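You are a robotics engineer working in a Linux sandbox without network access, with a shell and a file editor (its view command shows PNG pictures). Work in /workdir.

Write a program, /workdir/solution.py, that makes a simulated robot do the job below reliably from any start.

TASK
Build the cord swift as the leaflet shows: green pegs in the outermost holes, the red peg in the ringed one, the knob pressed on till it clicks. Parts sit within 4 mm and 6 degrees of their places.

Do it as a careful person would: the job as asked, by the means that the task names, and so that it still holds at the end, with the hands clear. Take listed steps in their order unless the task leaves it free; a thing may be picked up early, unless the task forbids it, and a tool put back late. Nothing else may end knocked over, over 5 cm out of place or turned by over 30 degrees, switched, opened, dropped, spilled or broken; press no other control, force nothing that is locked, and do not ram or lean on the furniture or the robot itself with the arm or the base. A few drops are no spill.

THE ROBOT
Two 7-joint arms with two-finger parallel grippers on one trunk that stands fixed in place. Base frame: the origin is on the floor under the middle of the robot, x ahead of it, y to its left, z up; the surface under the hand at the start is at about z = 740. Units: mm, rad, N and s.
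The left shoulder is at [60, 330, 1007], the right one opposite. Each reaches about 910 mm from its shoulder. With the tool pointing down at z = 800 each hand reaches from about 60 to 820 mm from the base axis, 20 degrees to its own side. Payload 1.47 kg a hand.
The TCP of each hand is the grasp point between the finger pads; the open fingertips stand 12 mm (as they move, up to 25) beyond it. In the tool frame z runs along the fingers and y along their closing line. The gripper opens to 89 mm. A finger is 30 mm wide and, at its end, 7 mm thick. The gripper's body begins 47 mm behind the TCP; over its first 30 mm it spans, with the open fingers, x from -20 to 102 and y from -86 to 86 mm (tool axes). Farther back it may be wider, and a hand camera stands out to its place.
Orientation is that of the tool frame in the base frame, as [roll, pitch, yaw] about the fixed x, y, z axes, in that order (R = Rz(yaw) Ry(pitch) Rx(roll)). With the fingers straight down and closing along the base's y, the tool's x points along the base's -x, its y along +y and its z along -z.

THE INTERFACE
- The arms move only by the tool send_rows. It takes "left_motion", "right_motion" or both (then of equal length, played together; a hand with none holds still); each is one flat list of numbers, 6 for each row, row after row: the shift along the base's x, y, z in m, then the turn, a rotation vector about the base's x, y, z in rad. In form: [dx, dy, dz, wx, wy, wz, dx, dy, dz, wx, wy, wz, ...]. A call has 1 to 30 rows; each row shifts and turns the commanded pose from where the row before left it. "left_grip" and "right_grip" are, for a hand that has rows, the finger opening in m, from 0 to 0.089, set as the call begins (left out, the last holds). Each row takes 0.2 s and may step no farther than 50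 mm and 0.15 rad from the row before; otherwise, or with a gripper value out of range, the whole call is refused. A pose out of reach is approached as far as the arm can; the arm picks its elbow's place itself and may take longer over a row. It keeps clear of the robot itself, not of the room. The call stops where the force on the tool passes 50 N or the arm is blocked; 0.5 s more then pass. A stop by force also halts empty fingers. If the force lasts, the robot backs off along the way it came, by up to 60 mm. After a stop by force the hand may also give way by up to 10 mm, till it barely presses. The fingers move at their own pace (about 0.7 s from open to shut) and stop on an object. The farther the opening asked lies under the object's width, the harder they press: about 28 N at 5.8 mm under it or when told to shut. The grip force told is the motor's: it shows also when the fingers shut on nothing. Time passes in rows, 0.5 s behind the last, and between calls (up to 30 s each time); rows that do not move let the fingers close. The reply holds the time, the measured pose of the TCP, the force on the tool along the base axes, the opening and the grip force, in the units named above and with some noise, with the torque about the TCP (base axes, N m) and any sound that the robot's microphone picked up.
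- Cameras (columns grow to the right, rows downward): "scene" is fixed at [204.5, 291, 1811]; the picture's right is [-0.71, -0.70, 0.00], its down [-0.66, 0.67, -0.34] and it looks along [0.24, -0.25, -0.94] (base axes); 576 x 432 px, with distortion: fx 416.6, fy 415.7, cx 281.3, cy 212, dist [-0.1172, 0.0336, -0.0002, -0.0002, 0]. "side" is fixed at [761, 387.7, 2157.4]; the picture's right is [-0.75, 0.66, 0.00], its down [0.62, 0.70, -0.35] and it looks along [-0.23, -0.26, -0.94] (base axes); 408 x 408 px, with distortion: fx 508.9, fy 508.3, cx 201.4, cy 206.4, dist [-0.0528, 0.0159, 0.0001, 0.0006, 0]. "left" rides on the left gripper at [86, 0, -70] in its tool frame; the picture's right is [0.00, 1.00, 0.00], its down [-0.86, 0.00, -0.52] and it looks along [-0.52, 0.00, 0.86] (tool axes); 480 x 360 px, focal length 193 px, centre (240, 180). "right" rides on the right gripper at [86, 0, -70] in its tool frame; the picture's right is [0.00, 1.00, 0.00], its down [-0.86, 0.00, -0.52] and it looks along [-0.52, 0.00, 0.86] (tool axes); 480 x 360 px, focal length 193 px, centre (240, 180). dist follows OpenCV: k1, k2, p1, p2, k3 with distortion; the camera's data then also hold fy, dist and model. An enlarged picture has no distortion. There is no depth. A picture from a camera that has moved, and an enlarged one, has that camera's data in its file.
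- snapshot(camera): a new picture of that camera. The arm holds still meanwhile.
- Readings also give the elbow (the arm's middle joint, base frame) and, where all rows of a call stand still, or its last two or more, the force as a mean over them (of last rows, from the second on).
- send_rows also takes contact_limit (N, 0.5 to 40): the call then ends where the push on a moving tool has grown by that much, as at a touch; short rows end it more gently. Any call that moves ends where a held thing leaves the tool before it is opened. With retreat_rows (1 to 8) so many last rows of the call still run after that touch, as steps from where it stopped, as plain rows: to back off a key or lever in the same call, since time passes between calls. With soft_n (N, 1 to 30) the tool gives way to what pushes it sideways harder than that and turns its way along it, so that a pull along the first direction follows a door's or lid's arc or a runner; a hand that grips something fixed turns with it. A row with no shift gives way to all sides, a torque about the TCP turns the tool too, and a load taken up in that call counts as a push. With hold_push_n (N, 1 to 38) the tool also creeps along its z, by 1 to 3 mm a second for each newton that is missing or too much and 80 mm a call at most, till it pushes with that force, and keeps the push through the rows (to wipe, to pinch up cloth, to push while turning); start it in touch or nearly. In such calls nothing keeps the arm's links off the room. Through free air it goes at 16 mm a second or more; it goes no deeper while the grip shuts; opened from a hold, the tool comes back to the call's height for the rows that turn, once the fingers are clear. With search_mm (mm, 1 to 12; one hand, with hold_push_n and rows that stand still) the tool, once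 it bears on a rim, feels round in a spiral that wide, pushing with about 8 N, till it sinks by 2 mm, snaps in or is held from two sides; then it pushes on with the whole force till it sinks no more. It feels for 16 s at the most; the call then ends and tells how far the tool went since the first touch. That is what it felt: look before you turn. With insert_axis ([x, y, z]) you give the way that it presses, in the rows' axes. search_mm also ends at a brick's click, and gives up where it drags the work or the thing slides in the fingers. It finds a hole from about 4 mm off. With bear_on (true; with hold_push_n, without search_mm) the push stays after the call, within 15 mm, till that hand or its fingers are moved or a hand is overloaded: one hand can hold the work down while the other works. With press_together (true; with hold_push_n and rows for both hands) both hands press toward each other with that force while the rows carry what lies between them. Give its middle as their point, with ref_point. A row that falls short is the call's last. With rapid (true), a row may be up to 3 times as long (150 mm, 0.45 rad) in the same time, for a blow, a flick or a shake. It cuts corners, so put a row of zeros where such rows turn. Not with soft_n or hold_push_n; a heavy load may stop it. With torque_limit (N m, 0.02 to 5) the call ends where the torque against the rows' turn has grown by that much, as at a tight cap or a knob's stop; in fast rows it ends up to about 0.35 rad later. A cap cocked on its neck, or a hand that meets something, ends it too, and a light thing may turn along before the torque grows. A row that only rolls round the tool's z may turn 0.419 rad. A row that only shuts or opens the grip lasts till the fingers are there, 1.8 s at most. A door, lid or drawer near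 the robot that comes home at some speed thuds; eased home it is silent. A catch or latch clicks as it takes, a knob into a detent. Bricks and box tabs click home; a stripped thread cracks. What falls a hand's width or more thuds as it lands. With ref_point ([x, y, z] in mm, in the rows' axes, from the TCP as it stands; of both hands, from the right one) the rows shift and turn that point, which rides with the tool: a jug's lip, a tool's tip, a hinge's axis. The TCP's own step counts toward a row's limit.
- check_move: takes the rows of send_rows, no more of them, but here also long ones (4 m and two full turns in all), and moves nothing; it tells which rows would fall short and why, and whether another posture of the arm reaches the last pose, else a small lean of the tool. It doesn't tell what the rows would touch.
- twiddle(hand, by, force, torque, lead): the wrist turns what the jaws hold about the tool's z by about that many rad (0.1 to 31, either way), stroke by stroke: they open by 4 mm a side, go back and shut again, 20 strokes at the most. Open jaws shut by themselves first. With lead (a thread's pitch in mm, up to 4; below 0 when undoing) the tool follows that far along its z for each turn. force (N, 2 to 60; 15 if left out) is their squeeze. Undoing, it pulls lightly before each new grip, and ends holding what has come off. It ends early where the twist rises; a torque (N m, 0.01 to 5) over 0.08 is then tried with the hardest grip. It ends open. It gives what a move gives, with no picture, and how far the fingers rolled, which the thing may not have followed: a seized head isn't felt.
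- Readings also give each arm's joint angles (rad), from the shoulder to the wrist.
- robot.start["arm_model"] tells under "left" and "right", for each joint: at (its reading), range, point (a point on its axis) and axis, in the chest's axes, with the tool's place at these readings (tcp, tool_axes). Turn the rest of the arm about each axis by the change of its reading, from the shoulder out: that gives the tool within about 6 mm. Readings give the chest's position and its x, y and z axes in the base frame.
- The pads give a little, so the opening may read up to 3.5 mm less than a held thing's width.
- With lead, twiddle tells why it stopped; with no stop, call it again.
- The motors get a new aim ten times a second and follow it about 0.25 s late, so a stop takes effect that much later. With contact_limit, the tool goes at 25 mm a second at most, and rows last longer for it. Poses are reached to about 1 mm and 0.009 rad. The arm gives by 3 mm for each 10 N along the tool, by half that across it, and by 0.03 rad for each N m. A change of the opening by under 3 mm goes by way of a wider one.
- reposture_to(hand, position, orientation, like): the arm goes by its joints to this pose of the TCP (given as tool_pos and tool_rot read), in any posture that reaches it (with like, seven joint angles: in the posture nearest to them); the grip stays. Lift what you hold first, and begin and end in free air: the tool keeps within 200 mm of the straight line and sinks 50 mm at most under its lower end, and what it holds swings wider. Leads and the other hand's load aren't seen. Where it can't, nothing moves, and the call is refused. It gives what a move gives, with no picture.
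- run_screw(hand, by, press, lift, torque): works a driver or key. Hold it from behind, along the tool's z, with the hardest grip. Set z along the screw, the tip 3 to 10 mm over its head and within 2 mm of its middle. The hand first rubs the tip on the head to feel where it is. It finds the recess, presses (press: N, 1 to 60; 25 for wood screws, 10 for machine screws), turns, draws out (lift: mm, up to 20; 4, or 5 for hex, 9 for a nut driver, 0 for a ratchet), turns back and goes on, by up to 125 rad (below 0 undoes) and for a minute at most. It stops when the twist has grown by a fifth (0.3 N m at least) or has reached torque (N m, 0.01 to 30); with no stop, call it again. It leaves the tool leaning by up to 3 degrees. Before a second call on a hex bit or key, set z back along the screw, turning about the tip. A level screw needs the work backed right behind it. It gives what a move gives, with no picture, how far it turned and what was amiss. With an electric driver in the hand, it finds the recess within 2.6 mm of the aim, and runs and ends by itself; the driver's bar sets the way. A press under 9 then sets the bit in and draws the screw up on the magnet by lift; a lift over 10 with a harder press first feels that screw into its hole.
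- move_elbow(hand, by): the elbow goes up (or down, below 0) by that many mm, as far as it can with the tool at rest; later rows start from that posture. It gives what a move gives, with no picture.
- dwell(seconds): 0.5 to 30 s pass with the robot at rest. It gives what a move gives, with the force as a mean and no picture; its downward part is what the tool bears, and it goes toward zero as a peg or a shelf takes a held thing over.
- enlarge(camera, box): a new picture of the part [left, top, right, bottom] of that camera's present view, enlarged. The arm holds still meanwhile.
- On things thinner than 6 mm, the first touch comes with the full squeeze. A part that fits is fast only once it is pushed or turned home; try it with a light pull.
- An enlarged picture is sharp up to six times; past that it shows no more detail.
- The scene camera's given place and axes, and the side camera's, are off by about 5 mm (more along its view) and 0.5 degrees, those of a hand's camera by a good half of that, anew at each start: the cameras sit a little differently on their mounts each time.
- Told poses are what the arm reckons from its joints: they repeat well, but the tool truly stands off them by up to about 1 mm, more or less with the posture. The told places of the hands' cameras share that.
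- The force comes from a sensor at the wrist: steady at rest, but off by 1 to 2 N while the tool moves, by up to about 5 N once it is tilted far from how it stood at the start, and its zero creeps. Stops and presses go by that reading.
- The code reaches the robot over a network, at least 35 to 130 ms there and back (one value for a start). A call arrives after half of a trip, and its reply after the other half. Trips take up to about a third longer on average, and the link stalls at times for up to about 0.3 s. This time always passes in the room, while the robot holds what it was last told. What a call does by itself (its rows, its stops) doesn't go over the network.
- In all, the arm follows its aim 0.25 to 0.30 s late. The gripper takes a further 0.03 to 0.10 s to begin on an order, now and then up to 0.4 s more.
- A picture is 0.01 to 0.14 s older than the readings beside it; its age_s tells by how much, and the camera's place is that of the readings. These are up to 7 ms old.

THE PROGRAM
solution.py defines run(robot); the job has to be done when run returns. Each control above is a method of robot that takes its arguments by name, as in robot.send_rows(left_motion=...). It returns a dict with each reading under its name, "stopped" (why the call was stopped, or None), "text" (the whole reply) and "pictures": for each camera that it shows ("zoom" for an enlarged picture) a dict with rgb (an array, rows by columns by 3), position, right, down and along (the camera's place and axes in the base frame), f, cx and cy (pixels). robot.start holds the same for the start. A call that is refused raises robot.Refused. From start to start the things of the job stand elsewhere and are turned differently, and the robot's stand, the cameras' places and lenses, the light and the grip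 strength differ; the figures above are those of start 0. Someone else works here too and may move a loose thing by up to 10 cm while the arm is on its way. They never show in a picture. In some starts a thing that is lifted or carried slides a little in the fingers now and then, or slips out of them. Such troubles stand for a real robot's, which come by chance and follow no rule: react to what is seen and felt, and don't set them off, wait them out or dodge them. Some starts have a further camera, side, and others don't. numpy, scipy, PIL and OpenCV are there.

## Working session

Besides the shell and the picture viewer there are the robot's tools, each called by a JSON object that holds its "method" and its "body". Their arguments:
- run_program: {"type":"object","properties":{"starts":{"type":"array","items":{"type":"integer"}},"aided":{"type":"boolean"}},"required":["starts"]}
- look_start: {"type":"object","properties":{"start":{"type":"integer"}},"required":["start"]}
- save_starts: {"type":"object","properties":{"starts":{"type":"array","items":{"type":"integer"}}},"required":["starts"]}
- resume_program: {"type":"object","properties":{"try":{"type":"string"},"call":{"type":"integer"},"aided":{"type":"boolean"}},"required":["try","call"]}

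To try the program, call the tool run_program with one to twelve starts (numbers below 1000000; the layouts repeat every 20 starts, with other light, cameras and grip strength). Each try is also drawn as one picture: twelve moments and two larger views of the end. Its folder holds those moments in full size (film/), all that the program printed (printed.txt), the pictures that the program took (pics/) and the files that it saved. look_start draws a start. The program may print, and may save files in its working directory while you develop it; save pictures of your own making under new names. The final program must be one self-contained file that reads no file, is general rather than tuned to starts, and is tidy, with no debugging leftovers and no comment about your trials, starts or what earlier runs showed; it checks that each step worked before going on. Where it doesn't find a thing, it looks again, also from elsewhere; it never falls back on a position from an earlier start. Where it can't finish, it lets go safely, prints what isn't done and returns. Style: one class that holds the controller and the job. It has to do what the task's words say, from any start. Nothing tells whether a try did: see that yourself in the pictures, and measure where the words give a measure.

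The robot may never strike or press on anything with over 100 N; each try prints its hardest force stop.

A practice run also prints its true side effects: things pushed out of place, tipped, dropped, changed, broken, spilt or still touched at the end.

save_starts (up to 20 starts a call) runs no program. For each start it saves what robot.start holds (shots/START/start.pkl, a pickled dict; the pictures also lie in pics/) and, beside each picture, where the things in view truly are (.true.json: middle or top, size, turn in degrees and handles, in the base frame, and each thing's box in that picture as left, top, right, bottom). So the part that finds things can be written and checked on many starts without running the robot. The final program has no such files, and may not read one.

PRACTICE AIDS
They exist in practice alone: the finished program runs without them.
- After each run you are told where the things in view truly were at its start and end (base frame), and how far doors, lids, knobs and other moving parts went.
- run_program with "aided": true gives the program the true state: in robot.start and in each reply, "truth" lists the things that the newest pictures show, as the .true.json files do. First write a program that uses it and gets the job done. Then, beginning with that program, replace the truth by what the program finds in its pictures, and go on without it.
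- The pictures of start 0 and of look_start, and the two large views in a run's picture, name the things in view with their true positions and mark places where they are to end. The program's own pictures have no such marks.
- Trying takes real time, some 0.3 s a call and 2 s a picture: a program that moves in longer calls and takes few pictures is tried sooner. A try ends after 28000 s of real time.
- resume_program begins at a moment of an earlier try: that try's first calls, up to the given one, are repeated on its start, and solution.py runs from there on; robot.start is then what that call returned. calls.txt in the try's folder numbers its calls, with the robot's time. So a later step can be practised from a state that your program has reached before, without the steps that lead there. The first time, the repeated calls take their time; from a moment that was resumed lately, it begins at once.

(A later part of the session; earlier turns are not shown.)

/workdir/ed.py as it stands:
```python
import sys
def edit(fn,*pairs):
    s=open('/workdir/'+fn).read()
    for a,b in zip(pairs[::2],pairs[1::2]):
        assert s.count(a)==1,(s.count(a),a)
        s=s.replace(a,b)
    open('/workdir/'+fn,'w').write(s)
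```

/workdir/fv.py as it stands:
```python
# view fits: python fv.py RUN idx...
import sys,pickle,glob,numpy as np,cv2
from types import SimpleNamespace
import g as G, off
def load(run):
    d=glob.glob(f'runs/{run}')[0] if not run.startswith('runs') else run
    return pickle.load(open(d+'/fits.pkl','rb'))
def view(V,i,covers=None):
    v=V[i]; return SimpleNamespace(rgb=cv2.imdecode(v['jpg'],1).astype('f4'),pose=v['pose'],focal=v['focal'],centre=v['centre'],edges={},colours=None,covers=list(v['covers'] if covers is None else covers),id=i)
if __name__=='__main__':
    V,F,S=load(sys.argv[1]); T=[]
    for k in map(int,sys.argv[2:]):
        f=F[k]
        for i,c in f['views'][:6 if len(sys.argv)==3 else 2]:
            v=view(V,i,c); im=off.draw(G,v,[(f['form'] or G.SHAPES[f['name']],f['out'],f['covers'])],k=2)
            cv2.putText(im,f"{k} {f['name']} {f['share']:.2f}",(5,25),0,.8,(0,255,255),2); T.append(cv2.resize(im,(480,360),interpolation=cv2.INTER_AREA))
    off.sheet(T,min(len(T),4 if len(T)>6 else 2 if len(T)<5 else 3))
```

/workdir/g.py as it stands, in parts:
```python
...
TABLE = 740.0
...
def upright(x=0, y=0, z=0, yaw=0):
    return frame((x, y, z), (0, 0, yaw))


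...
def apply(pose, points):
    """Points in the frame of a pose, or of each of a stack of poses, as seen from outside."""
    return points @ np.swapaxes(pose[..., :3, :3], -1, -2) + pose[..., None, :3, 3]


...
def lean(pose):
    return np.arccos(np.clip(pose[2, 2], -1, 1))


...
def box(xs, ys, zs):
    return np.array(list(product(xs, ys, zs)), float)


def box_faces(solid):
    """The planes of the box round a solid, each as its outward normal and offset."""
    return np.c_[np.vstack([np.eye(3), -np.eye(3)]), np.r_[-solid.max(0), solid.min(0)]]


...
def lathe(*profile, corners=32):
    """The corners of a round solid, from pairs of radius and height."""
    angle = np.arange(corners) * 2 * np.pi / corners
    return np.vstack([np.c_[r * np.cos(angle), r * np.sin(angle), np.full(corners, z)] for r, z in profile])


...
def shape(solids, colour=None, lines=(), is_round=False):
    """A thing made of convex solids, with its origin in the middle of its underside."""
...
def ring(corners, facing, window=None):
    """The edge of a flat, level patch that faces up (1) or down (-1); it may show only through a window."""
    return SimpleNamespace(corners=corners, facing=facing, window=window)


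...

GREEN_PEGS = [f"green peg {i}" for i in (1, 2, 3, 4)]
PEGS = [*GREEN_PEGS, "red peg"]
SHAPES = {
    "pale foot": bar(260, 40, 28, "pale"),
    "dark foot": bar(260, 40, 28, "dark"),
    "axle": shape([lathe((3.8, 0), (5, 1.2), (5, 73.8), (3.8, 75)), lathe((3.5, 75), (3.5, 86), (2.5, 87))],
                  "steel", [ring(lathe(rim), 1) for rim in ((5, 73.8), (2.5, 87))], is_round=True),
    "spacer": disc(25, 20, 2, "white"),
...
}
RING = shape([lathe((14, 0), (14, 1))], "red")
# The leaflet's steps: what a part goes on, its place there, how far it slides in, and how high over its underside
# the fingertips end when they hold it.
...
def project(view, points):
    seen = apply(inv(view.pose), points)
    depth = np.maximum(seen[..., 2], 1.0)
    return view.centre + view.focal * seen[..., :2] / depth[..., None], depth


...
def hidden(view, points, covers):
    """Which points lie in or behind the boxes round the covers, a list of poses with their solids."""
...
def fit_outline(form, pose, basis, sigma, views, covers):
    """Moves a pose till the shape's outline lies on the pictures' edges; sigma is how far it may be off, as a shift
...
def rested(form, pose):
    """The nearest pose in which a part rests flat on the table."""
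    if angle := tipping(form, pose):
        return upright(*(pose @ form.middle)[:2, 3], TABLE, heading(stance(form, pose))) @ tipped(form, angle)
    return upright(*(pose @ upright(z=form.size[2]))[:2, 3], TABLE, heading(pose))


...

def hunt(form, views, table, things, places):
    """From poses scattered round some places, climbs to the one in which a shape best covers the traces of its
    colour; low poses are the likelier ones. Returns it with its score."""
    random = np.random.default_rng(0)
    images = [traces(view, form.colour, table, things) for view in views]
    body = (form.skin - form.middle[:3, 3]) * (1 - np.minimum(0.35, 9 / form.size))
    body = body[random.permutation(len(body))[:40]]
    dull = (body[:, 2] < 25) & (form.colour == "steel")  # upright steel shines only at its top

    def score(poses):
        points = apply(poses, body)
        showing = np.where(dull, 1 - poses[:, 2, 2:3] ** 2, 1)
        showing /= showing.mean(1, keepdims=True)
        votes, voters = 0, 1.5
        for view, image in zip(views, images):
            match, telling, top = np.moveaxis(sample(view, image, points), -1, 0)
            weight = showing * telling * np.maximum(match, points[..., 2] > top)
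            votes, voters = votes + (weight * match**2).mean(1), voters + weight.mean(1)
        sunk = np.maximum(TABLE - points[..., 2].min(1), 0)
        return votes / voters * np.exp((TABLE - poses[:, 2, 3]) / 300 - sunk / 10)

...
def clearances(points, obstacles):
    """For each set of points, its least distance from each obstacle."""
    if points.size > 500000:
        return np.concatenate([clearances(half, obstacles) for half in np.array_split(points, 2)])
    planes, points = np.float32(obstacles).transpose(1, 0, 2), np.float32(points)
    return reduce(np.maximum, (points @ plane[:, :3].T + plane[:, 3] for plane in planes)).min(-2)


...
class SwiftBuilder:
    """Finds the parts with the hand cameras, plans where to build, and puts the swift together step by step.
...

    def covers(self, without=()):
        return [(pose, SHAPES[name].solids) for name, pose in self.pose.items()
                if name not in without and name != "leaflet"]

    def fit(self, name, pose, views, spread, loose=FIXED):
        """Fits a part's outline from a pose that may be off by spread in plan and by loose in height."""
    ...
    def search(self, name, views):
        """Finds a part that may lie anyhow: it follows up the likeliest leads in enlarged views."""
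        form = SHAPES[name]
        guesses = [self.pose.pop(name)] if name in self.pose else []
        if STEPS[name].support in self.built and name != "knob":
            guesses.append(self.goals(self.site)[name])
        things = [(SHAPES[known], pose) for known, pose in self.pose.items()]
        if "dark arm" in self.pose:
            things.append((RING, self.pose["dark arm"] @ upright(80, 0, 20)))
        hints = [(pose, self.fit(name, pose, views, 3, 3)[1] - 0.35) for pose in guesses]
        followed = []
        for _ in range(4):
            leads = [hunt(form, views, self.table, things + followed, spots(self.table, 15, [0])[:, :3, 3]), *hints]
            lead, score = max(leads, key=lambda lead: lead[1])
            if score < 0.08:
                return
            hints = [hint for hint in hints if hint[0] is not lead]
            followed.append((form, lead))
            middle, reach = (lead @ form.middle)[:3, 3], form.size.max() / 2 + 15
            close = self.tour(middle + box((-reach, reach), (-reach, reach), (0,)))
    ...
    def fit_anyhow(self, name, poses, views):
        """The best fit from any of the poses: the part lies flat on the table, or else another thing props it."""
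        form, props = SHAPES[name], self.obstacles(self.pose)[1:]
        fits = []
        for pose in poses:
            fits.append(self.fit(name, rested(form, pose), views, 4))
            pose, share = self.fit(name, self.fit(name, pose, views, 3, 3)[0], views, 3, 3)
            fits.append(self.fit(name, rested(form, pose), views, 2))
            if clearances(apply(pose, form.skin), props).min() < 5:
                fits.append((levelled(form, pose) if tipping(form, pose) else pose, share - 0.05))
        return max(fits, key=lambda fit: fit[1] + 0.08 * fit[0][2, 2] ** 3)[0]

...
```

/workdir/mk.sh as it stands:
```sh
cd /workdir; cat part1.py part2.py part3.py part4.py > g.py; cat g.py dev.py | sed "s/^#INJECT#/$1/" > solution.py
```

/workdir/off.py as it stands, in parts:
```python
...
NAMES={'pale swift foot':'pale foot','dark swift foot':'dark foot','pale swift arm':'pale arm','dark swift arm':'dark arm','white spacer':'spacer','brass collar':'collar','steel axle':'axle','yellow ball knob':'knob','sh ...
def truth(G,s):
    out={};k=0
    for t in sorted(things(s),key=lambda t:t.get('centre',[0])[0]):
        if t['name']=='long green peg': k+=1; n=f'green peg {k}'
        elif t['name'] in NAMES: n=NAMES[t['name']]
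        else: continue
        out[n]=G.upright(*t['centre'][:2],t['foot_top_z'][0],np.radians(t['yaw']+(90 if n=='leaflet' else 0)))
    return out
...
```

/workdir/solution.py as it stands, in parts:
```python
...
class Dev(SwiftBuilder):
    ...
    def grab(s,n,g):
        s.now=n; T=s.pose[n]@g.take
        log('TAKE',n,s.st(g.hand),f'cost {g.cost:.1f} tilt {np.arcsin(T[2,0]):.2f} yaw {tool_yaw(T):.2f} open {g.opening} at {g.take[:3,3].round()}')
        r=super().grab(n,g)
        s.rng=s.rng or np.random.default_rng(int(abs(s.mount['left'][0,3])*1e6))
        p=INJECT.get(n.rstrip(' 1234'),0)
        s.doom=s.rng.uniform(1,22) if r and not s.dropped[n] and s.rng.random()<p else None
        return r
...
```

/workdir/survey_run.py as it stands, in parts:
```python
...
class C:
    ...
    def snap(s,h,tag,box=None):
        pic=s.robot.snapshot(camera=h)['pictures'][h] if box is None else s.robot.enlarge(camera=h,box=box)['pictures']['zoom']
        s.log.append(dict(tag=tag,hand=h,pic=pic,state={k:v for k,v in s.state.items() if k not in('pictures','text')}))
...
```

```bash
cd /workdir; python3 - <<'EOF'
from ed import edit
edit('part1.py',
'''RING = shape([lathe((14, 0), (14, 1))], "red")
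''','''SHAPES["dark arm"].lines += [ring(lathe((radius, 20)) + (80, 0, 0), 1) for radius in (8, 12)]  # the red ring's edges
RING = shape([lathe((14, 0), (14, 1))], "red")
''')
edit('part4.py',
'''        fits = []
        for pose in poses:
            fits.append(self.fit(name, rested(form, pose), views, 4))
            pose, share = self.fit(name, self.fit(name, pose, views, 3, 3)[0], views, 3, 3)
            fits.append(self.fit(name, rested(form, pose), views, 2))
''','''
        def fit_flat(guess, spread):
            flat, share = self.fit(name, rested(form, guess), views, spread)
            buried = all(hidden(view, (flat @ form.middle)[None, :3, 3], self.covers())[0] for view in views)
            return flat, 0 if buried else share

        fits = []
        for pose in poses:
            fits.append(fit_flat(pose, 4))
            pose, share = self.fit(name, self.fit(name, pose, views, 3, 3)[0], views, 3, 3)
            fits.append(fit_flat(pose, 2))
''')
EOF
sh mk.sh; awk 'length>120' g.py
cat > q25.py <<'EOF'
# replay of searches: q25.py RUN snap...
import sys,pickle,numpy as np,fv,cv2,time
from g import *
import g
from off import NAMES
np.set_printoptions(precision=2,suppress=True,linewidth=200)
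def replay(run,V,s,verbose=False):
    B=SwiftBuilder(SimpleNamespace(start={})); B.table,B.pose,B.built,B.site=s['table'],dict(s['pose']),list(s['built']),s['site']; n=s['tag']
    views=[fv.view(V,i) for i in s['views']]; tours=[]; k=s['view']
    while k+15<len(V) and V[k+1]['focal']>250 and all(V[k+j]['focal']>250 for j in range(1,16,2)) and V[k]['pose'][2,3]>1100: tours.append([fv.view(V,k+j) for j in range(1,16,2)]); k+=16
    def tour(points):
        c=points.mean(0)[None]
        return min(tours,key=lambda T:np.median([norm(project(v,c)[0]-np.array(v.rgb.shape[1::-1])/2) for v in T]))
    B.tour=tour
    if not tours: return None
    B.search(n,views)
    tr=[t for t in V[s['views'][0]]['truth'] or [] if dict(NAMES,**{'long green peg':'green peg'}).get(t['name'],'?') in n]
    if n not in B.pose: return f'{n} NOTFOUND {[t["centre"] for t in tr][:1]}'
    Q=B.pose[n]; m=(Q@upright(z=SHAPES[n].size[2]/2))[:3,3]; t=min(tr,key=lambda t:norm(t['centre']-m),default=None)
    return f'{n} {m.round()} lean {np.degrees(lean(Q)):.0f} '+(f"err {norm(t['centre']-m):.0f} tilt {t['tilt']}" if t else '')
if __name__=='__main__':
    V,F,S=fv.load(sys.argv[1])
    for k in sys.argv[2:]: print(k,replay(sys.argv[1],V,S[int(k)]),flush=True)
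EOF
python3 - <<'EOF'
import fv,numpy as np
from g import *
V,F,S=fv.load('runs/035_start617')
for k in (179,188,197,157,168):
    f=F[k]; views=[fv.view(V,*x) for x in f['views']]
    Q,q=fit_outline(SHAPES['dark arm'],f['pose'],f['basis'],f['sigma'],views,f['covers']); print(k,f['out'][:2,3].round(1),round(f['share'],2),'->',Q[:2,3].round(1),round(q,2))
EOF
time python3 q25.py 035_start618 5 7 9 11 13 15 17
```

```text
179 [546.1  44.7] 0.75 -> [546.1  46.1] 0.79
188 [546.   44.5] 0.76 -> [546.   45.8] 0.79
197 [546.3  44.2] 0.76 -> [546.3  45.5] 0.79
157 [545.   45.9] 0.89 -> [545.   45.9] 0.89
168 [546.1  46. ] 0.86 -> [546.1  46. ] 0.86
5 red peg NOTFOUND [[545.0, -231.0, 775.0]]
7 red peg [ 546. -230.  778.] lean 90 err 3 tilt 90
9 red peg [ 546. -230.  777.] lean 92 err 3 tilt 90
11 red peg NOTFOUND [[545.0, -231.0, 775.0]]
13 red peg NOTFOUND [[545.0, -231.0, 775.0]]
15 red peg [ 546. -230.  776.] lean 90 err 2 tilt 90
17 red peg [ 546. -230.  777.] lean 94 err 3 tilt 90
real	2m19.717s
user	2m51.656s
sys	0m3.338s
```

```bash
cd /workdir; python3 - <<'EOF'
from ed import edit
edit('part2.py',
'''def hunt(form, views, table, things, places):''',
'''def buried(middles, things):
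    """Which of the poses lie inside a bar, the block or the leaflet."""
    solids = [box_faces(solid) @ inv(pose) for form, pose in things if not form.is_round for solid in form.solids]
    return clearances(middles[..., None, :3, 3], solids).min(-1) < -2


def hunt(form, views, table, things, places):''',
'''        return votes / voters * np.exp((TABLE - poses[:, 2, 3]) / 300 - sunk / 10)''',
'''        return votes / voters * np.exp((TABLE - poses[:, 2, 3]) / 300 - sunk / 10) * ~buried(poses, things)''')
edit('part4.py',
'''            buried = all(hidden(view, (flat @ form.middle)[None, :3, 3], self.covers())[0] for view in views)
            return flat, 0 if buried else share
''','''            return flat, 0 if buried(flat @ form.middle, self.things()) else share
''',
'''        things = [(SHAPES[known], pose) for known, pose in self.pose.items()]
        if "dark arm" in self.pose:
            things.append((RING, self.pose["dark arm"] @ upright(80, 0, 20)))
        hints = [(pose, self.fit(name, pose, views, 3, 3)[1] - 0.35) for pose in guesses]
        followed = []
''','''        hints = [(pose, self.fit(name, pose, views, 3, 3)[1] - 0.35) for pose in guesses]
        things, followed = self.things(), []
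''',
'''    def covers(self, without=()):''',
'''    def things(self):
        """The shapes and poses of all that is known, the red ring included."""
        marks = [(RING, self.pose["dark arm"] @ upright(80, 0, 20))] if "dark arm" in self.pose else []
        return [(SHAPES[name], pose) for name, pose in self.pose.items()] + marks

    def covers(self, without=()):''')
EOF
sh mk.sh; awk 'length>120' g.py
cat > q26.py <<'EOF'
import os; os.environ['OMP_NUM_THREADS']=os.environ['OPENBLAS_NUM_THREADS']='1'
import sys,glob,multiprocessing as mp,cv2,fv
from q25 import replay
cv2.setNumThreads(1)
def work(d):
    V,F,S=fv.load(d)
    for k,s in enumerate(S):
        if s['tag']!='survey' and 'views' in s: print(d[5:],k,replay(d,V,s),flush=True)
if __name__=='__main__':
    with mp.Pool(2) as p: p.map(work,[d for r in sys.argv[1:] for d in sorted(glob.glob(f'runs/{r}*')) if os.path.exists(d+'/fits.pkl')],1)
EOF
time timeout 570 python3 q26.py 035 | sort
```

```text
035_start601 1 spacer [741. 113. 750.] lean 0 err 1 tilt 180
035_start601 3 knob [625.  53. 754.] lean 0 err 1 tilt 0
035_start601 5 red peg [667. -53. 825.] lean 2 err 2 tilt 0
035_start609 1 collar [615. 142. 745.] lean 0 err 1 tilt 0
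035_start609 3 dark arm [ 556. -191.  756.] lean 90 err 2 tilt 90
035_start609 4 collar [615. 143. 745.] lean 0 err 1 tilt 0
035_start609 6 dark arm [558. 291. 750.] lean 0 err 2 tilt 0
035_start612 1 collar [630.  35. 745.] lean 0 err 2 tilt 0
035_start612 3 green peg 4 [ 660. -132.  795.] lean 0 err 0 tilt 0
035_start613 1 green peg 1 [ 557. -244.  803.] lean 3 err 3 tilt 0
035_start614 1 axle [ 722. -211.  792.] lean 1 err 1 tilt 0
035_start614 3 red peg [ 578. -223.  778.] lean 0 err 1 tilt 0
035_start615 1 axle [ 580. -157.  784.] lean 0 err 1 tilt 0
035_start615 3 red peg [430.  20. 770.] lean 0 err 2 tilt 0
035_start615 5 red peg [430.  20. 770.] lean 0 err 2 tilt 0
035_start615 6 red peg [411.  31. 753.] lean 95 err 6 tilt 90
035_start615 7 red peg [ 363. -210.  747.] lean 90 err 2 tilt 90
035_start616 1 axle [ 759. -402.  793.] lean 1 err 1 tilt 0
035_start617 1 pale foot [521. 128. 754.] lean 0 err 1 tilt 0
035_start617 3 spacer [447. 143. 750.] lean 0 err 3 tilt 0
035_start617 5 pale arm [593. 255. 750.] lean 0 err 1 tilt 0
035_start617 7 red peg [ 690. -289.  770.] lean 0 err 10 tilt 0
035_start618 1 dark arm [571. 136. 802.] lean 17 err 4 tilt 16
035_start618 11 red peg NOTFOUND [[545.0, -231.0, 775.0]]
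035_start618 13 red peg [ 546. -230.  779.] lean 90 err 4 tilt 90
035_start618 15 red peg [ 546. -229.  778.] lean 91 err 3 tilt 90
035_start618 17 red peg [ 546. -230.  776.] lean 93 err 2 tilt 90
035_start618 19 red peg [ 645. -109.  747.] lean 90 err 2 tilt 90
035_start618 3 collar [521. 358. 745.] lean 0 err 0 tilt 0
035_start618 5 red peg NOTFOUND [[545.0, -231.0, 775.0]]
035_start618 7 red peg [ 546. -230.  778.] lean 90 err 3 tilt 90
035_start618 9 red peg [ 546. -230.  776.] lean 90 err 2 tilt 90
real	6m45.505s
user	12m46.857s
sys	0m2.684s
```

```bash
cd /workdir; python3 - <<'EOF'
from ed import edit
edit('part4.py',
'''            return flat, 0 if buried(flat @ form.middle, self.things()) else share
''','''            core = flat @ np.array([form.middle, upright(z=min(form.size[2] / 2, 15))])
            return flat, 0 if buried(core, self.things()).any() else share
''')
edit('part2.py','def buried(middles, things):','def buried(poses, things):','clearances(middles[..., None, :3, 3], solids)','clearances(poses[:, None, :3, 3], solids)')
EOF
sh mk.sh; cat > /tmp/d.py <<'EOF'
import sys; sys.path.insert(0,'/workdir')
import g,q25,fv,numpy as np
_h=g.hunt
def hunt(form,*a):
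    p,s=_h(form,*a); print('  hunt',(p@form.middle)[:3,3].round(),p[:3,2].round(2),round(s,2)); return p,s
g.hunt=hunt
_p=g.SwiftBuilder.presence
def pr(s,n,p,v):
    r=_p(s,n,p,v); print('  presence',(p@g.SHAPES[n].middle)[:3,3].round(),p[:3,2].round(2),round(r,2)); return r
g.SwiftBuilder.presence=pr
V,F,S=fv.load(sys.argv[1])
for k in sys.argv[2:]: print(k,q25.replay('',V,S[int(k)]),S[int(k)]['view'])
EOF
python3 /tmp/d.py 035_start617 7 & python3 /tmp/d.py 035_start618 5 11 > /tmp/o; wait; cat /tmp/o
```

```text
  hunt [ 692. -296.  769.] [-0.15  0.49  0.86] 0.53
  hunt [ 692. -296.  769.] [-0.12  0.53  0.84] 0.66
  presence [ 689. -286.  778.] [-0.01  0.04  1.  ] 0.95
7 red peg [ 689. -286.  778.] lean 2 err 2 tilt 0 180
  hunt [ 545. -228.  768.] [ 0.89 -0.22  0.4 ] 0.47
  hunt [ 540. -226.  766.] [ 0.03 -0.12  0.99] 0.54
  presence [ 542. -225.  755.] [ 0.12 -0.19  0.97] 0.45
  hunt [ 524. -232.  767.] [-0.15 -0.56 -0.81] 0.2
  hunt [ 522. -225.  766.] [0.63 0.03 0.77] 0.27
  presence [ 526. -223.  766.] [ 0.79 -0.32  0.53] 0.37
  hunt [ 538. -238.  763.] [0.11 0.61 0.79] 0.14
  hunt [ 539. -236.  767.] [0.14 0.54 0.83] 0.2
  presence [ 541. -235.  763.] [0.2  0.39 0.9 ] 0.25
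  hunt [ 551. -241.  770.] [0.06 0.59 0.81] 0.03
5 red peg NOTFOUND [[545.0, -231.0, 775.0]] 150
  hunt [ 545. -228.  766.] [ 0.9  -0.25  0.36] 0.48
  hunt [ 540. -227.  766.] [ 0.1  -0.11  0.99] 0.55
  presence [ 542. -224.  755.] [ 0.18 -0.23  0.96] 0.47
  hunt [ 524. -233.  766.] [0.08 0.57 0.82] 0.19
  hunt [ 525. -230.  767.] [0.24 0.38 0.9 ] 0.27
  presence [ 525. -203.  785.] [0.04 0.07 1.  ] 0.34
  hunt [ 539. -235.  769.] [0.17 0.55 0.82] 0.09
  hunt [ 537. -236.  767.] [0.1  0.57 0.81] 0.16
  presence [ 525. -203.  785.] [0.04 0.07 1.  ] 0.34
  hunt [ 541. -226.  782.] [0.04 0.61 0.79] 0.1
  hunt [ 539. -224.  784.] [0.01 0.59 0.81] 0.18
  presence [ 532. -227.  776.] [-0.28  0.52  0.8 ] 0.38
11 red peg NOTFOUND [[545.0, -231.0, 775.0]] 254
```

```bash
cd /workdir; python3 - <<'EOF'
from ed import edit
edit('part4.py',
'''            core = flat @ np.array([form.middle, upright(z=min(form.size[2] / 2, 15))])
''','''            core = apply(flat, box((0,), (0,), np.minimum(form.size[2] / 2, (15, np.inf))))
''')
edit('part2.py','''def buried(poses, things):
    """Which of the poses lie inside a bar, the block or the leaflet."""''','''def buried(points, things):
    """Which points lie inside a bar, the block or the leaflet."""''','clearances(poses[:, None, :3, 3], solids)','clearances(points[..., None, :], solids)',
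'''        return votes / voters * np.exp((TABLE - poses[:, 2, 3]) / 300 - sunk / 10) * ~buried(poses, things)''',
'''        inside = buried(points[:, :16], things).mean(1)
        return votes / voters * np.exp((TABLE - poses[:, 2, 3]) / 300 - sunk / 10 - 2 * inside)''')
EOF
sh mk.sh; time python3 /tmp/d.py 035_start618 5 11 & python3 /tmp/d.py 035_start618 13 7 > /tmp/o; wait; cat /tmp/o
```

```text
  hunt [ 545. -230.  776.] [-0.97  0.24  0.1 ] 0.43
  hunt [ 547. -229.  774.] [ 0.9  -0.26 -0.35] 0.49
  presence [ 546. -230.  777.] [-0.97  0.23 -0.06] 0.98
5 red peg [ 546. -230.  777.] lean 94 err 3 tilt 90 150
  hunt [ 547. -231.  773.] [ 0.95 -0.23 -0.19] 0.43
  hunt [ 543. -229.  773.] [-0.93  0.18 -0.31] 0.5
  presence [ 546. -230.  776.] [-0.97  0.23 -0.  ] 0.98
11 red peg [ 546. -230.  776.] lean 90 err 2 tilt 90 254
  hunt [ 541. -230.  774.] [-0.94  0.12 -0.32] 0.48
  hunt [ 546. -229.  774.] [ 0.86 -0.31 -0.4 ] 0.54
  presence [ 546. -230.  779.] [-0.97  0.23 -0.  ] 0.98
13 red peg [ 546. -230.  779.] lean 90 err 4 tilt 90 294
  hunt [ 545. -229.  775.] [ 0.85 -0.35 -0.39] 0.46
  hunt [ 546. -230.  774.] [ 0.83 -0.4  -0.4 ] 0.54
  presence [ 546. -230.  777.] [-0.98  0.22 -0.01] 0.97
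7 red peg [ 546. -230.  777.] lean 90 err 2 tilt 90 206
real	0m31.606s
user	0m29.787s
sys	0m0.773s
```

```bash
cd /workdir; (python3 q26.py 026 027 035 031 > v/reg.txt 2>&1; echo done >> v/reg.txt) & sleep 575; wc -l v/reg.txt
```

```text
51 v/reg.txt
```

```bash
cd /workdir; for i in $(seq 56); do grep -q '^done' v/reg.txt && break; sleep 10; done; wc -l v/reg.txt; awk '{for(i=1;i<=NF;i++) if($i=="err") e=$(i+1); if(!/err/||e>4) print; e=0}' v/reg.txt
```

```text
98 v/reg.txt
027_start317 1 pale foot [599. 102. 760.] lean 90 err 12 tilt 90
027_start316 9 knob [ 446. -555.  753.] lean 0 err 7 tilt 118
035_start615 6 red peg [411.  31. 752.] lean 94 err 5 tilt 90
```

```bash
cd /workdir; for i in $(seq 40); do grep -q '^done' v/reg.txt && break; sleep 10; done; wc -l v/reg.txt; awk '{for(i=1;i<=NF;i++) if($i=="err") e=$(i+1); if(!/err/||e>4) print; e=0}' v/reg.txt; grep -A12 "snap 1$" runs/027_start317/log.txt | grep "FOUND\|truth" | head -3;  grep -A14 "snap 9$" runs/027_start316/log.txt | grep "FOUND\|truth" | head -3
```

```text
104 v/reg.txt
027_start317 1 pale foot [599. 102. 760.] lean 90 err 12 tilt 90
027_start316 9 knob [ 446. -555.  753.] lean 0 err 7 tilt 118
035_start615 6 red peg [411.  31. 752.] lean 94 err 5 tilt 90
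done
    truth pale swift foot [599.0, 90.0, 760.0] -90.0 90 [740.0, 780.0]
  FOUND pale foot [598.87  89.61 760.  ] [-1.  0.  0.] 90
    truth yellow ball knob [693.0, -188.0, 754.0] 107.0 0 [740.0, 767.0]
    truth yellow ball knob [449.0, -549.0, 754.0] -166.0 118 [730.0, 777.0]
  FOUND knob [ 445.99 -555.13  751.  ] [ 0. -0.  1.] 0
    truth yellow ball knob [449.0, -549.0, 754.0] -166.0 118 [730.0, 777.0]
```

```bash
cd /workdir; cat >> /tmp/d.py <<'EOF'
EOF
sed -e 's/^V,F,S=/_f=g.SwiftBuilder.fit\ndef fit(s,n,p,v,*a):\n    r=_f(s,n,p,v,*a)\n    if len(v)>1: print("   fit",a,(r[0]@g.SHAPES[n].middle)[:3,3].round(),round(np.degrees(g.lean(r[0]))),round(r[1],2))\n    return r\ng.SwiftBuilder.fit=fit\nV,F,S=/' /tmp/d.py > /tmp/d2.py; python3 /tmp/d2.py 027_start317 1 | grep -v "(3, 3)" | head -40; grep -A6 "snap 1$" runs/027_start317/log.txt | cut -c1-120
```

```text
  hunt [594. 102. 759.] [-0.23  0.06  0.97] 0.56
  hunt [595. 106. 757.] [-0.35  0.02  0.94] 0.62
   fit (4,) [595. 103. 754.] 0 0.2
   fit (2,) [595. 103. 754.] 0 0.2
   fit (4,) [599. 104. 760.] 90 0.41
   fit (2,) [599. 103. 760.] 90 0.41
   fit (4,) [596.  99. 754.] 180 0.21
   fit (2,) [594. 107. 754.] 180 0.18
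   fit (4,) [599. 102. 760.] 90 0.5
   fit (2,) [599. 103. 760.] 90 0.5
   fit (4,) [595. 103. 754.] 0 0.2
   fit (2,) [595. 107. 754.] 0 0.2
   fit (4,) [599. 104. 760.] 90 0.41
   fit (2,) [599. 104. 760.] 90 0.4
   fit (4,) [596.  99. 754.] 180 0.21
   fit (2,) [594. 107. 754.] 180 0.18
   fit (4,) [599. 102. 760.] 90 0.5
   fit (2,) [599. 106. 760.] 90 0.49
   fit (4,) [595. 103. 754.] 0 0.2
   fit (2,) [594.  99. 754.] 0 0.2
   fit (4,) [599. 104. 760.] 90 0.41
   fit (2,) [599. 101. 760.] 90 0.42
   fit (4,) [596.  99. 754.] 180 0.21
   fit (2,) [595.  99. 754.] 180 0.21
   fit (4,) [599. 102. 760.] 90 0.5
   fit (2,) [599. 100. 760.] 90 0.5
  presence [599. 102. 760.] [-1.  0.  0.] 0.74
1 pale foot [599. 102. 760.] lean 90 err 12 tilt 90 24
SEARCH pale foot #75 snap 1
    hunt [595.0, 89.0, 761.0] 11 0.55
    hunt [595.0, 100.0, 755.0] 22 0.33
    presence pale foot 0.96 290
    truth pale swift foot [599.0, 90.0, 760.0] -90.0 90 [740.0, 780.0]
  FOUND pale foot [598.87  89.61 760.  ] [-1.  0.  0.] 90
  missing []
```

```bash
cd /workdir; python3 - <<'EOF'
from ed import edit
edit('part4.py','fits.append(fit_flat(pose, 4))','fits.append(fit_flat(pose, 4 if form.is_round else 8))')
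EOF
sh mk.sh; sed "s/if s\['tag'\]!='survey' and/if s['tag'][-3:] in ('oot','arm') and/" q26.py > q27.py; time timeout 570 python3 q27.py 026 027 031 035 029 | sort
```

```text
027_start314 1 dark foot [546. 302. 760.] lean 90 err 1 tilt 90
027_start314 12 dark foot [546. 302. 754.] lean 0 err 1 tilt 180
027_start314 2 dark foot [546. 303. 754.] lean 0 err 1 tilt 180
027_start314 3 dark foot [546. 303. 754.] lean 0 err 1 tilt 180
027_start314 6 dark foot [546. 303. 754.] lean 0 err 1 tilt 180
027_start315 1 dark foot [346. 150. 754.] lean 0 err 1 tilt 0
027_start315 2 dark foot [346. 149. 754.] lean 0 err 2 tilt 0
027_start315 5 dark foot [345. 149. 754.] lean 0 err 2 tilt 0
027_start316 1 dark foot [375.  21. 754.] lean 0 err 1 tilt 0
027_start316 2 dark foot [375.  21. 754.] lean 0 err 1 tilt 0
027_start316 5 dark foot [375.  21. 754.] lean 0 err 1 tilt 0
027_start317 1 pale foot [599.  90. 760.] lean 90 err 0 tilt 90
027_start317 4 pale foot [599.  89. 760.] lean 90 err 1 tilt 90
027_start318 1 pale arm [616. 500. 750.] lean 0 err 2 tilt 0
027_start318 2 pale arm [616. 500. 750.] lean 0 err 2 tilt 0
027_start318 5 pale arm [616. 500. 750.] lean 0 err 2 tilt 0
027_start319 1 dark arm [ 680. -428.  750.] lean 0 err 0 tilt 0
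027_start319 2 dark arm [ 680. -428.  750.] lean 0 err 0 tilt 0
027_start319 5 dark arm [ 681. -428.  750.] lean 0 err 1 tilt 0
031_start414 1 dark arm [ 483. -134.  750.] lean 0 err 1 tilt 0
real	9m30.025s
user	0m0.388s
sys	0m0.068s
```

```bash
cd /workdir; pkill -f q27.py; mkdir -p old/v9; cp part*.py old/v9/; sh mk.sh "INJECT={'pale foot':.15,'dark foot':.2,'axle':.25,'spacer':.25,'pale arm':.2,'dark arm':.2,'collar':.3,'knob':.45,'green peg':.12,'red peg':.15}"; python3 - <<'EOF'
s=open('solution.py').read().replace("s.doom=s.rng.uniform(1,22)","s.doom=s.rng.uniform(4,22)"); open('solution.py','w').write(s)
EOF
```

```text
(no output)
```

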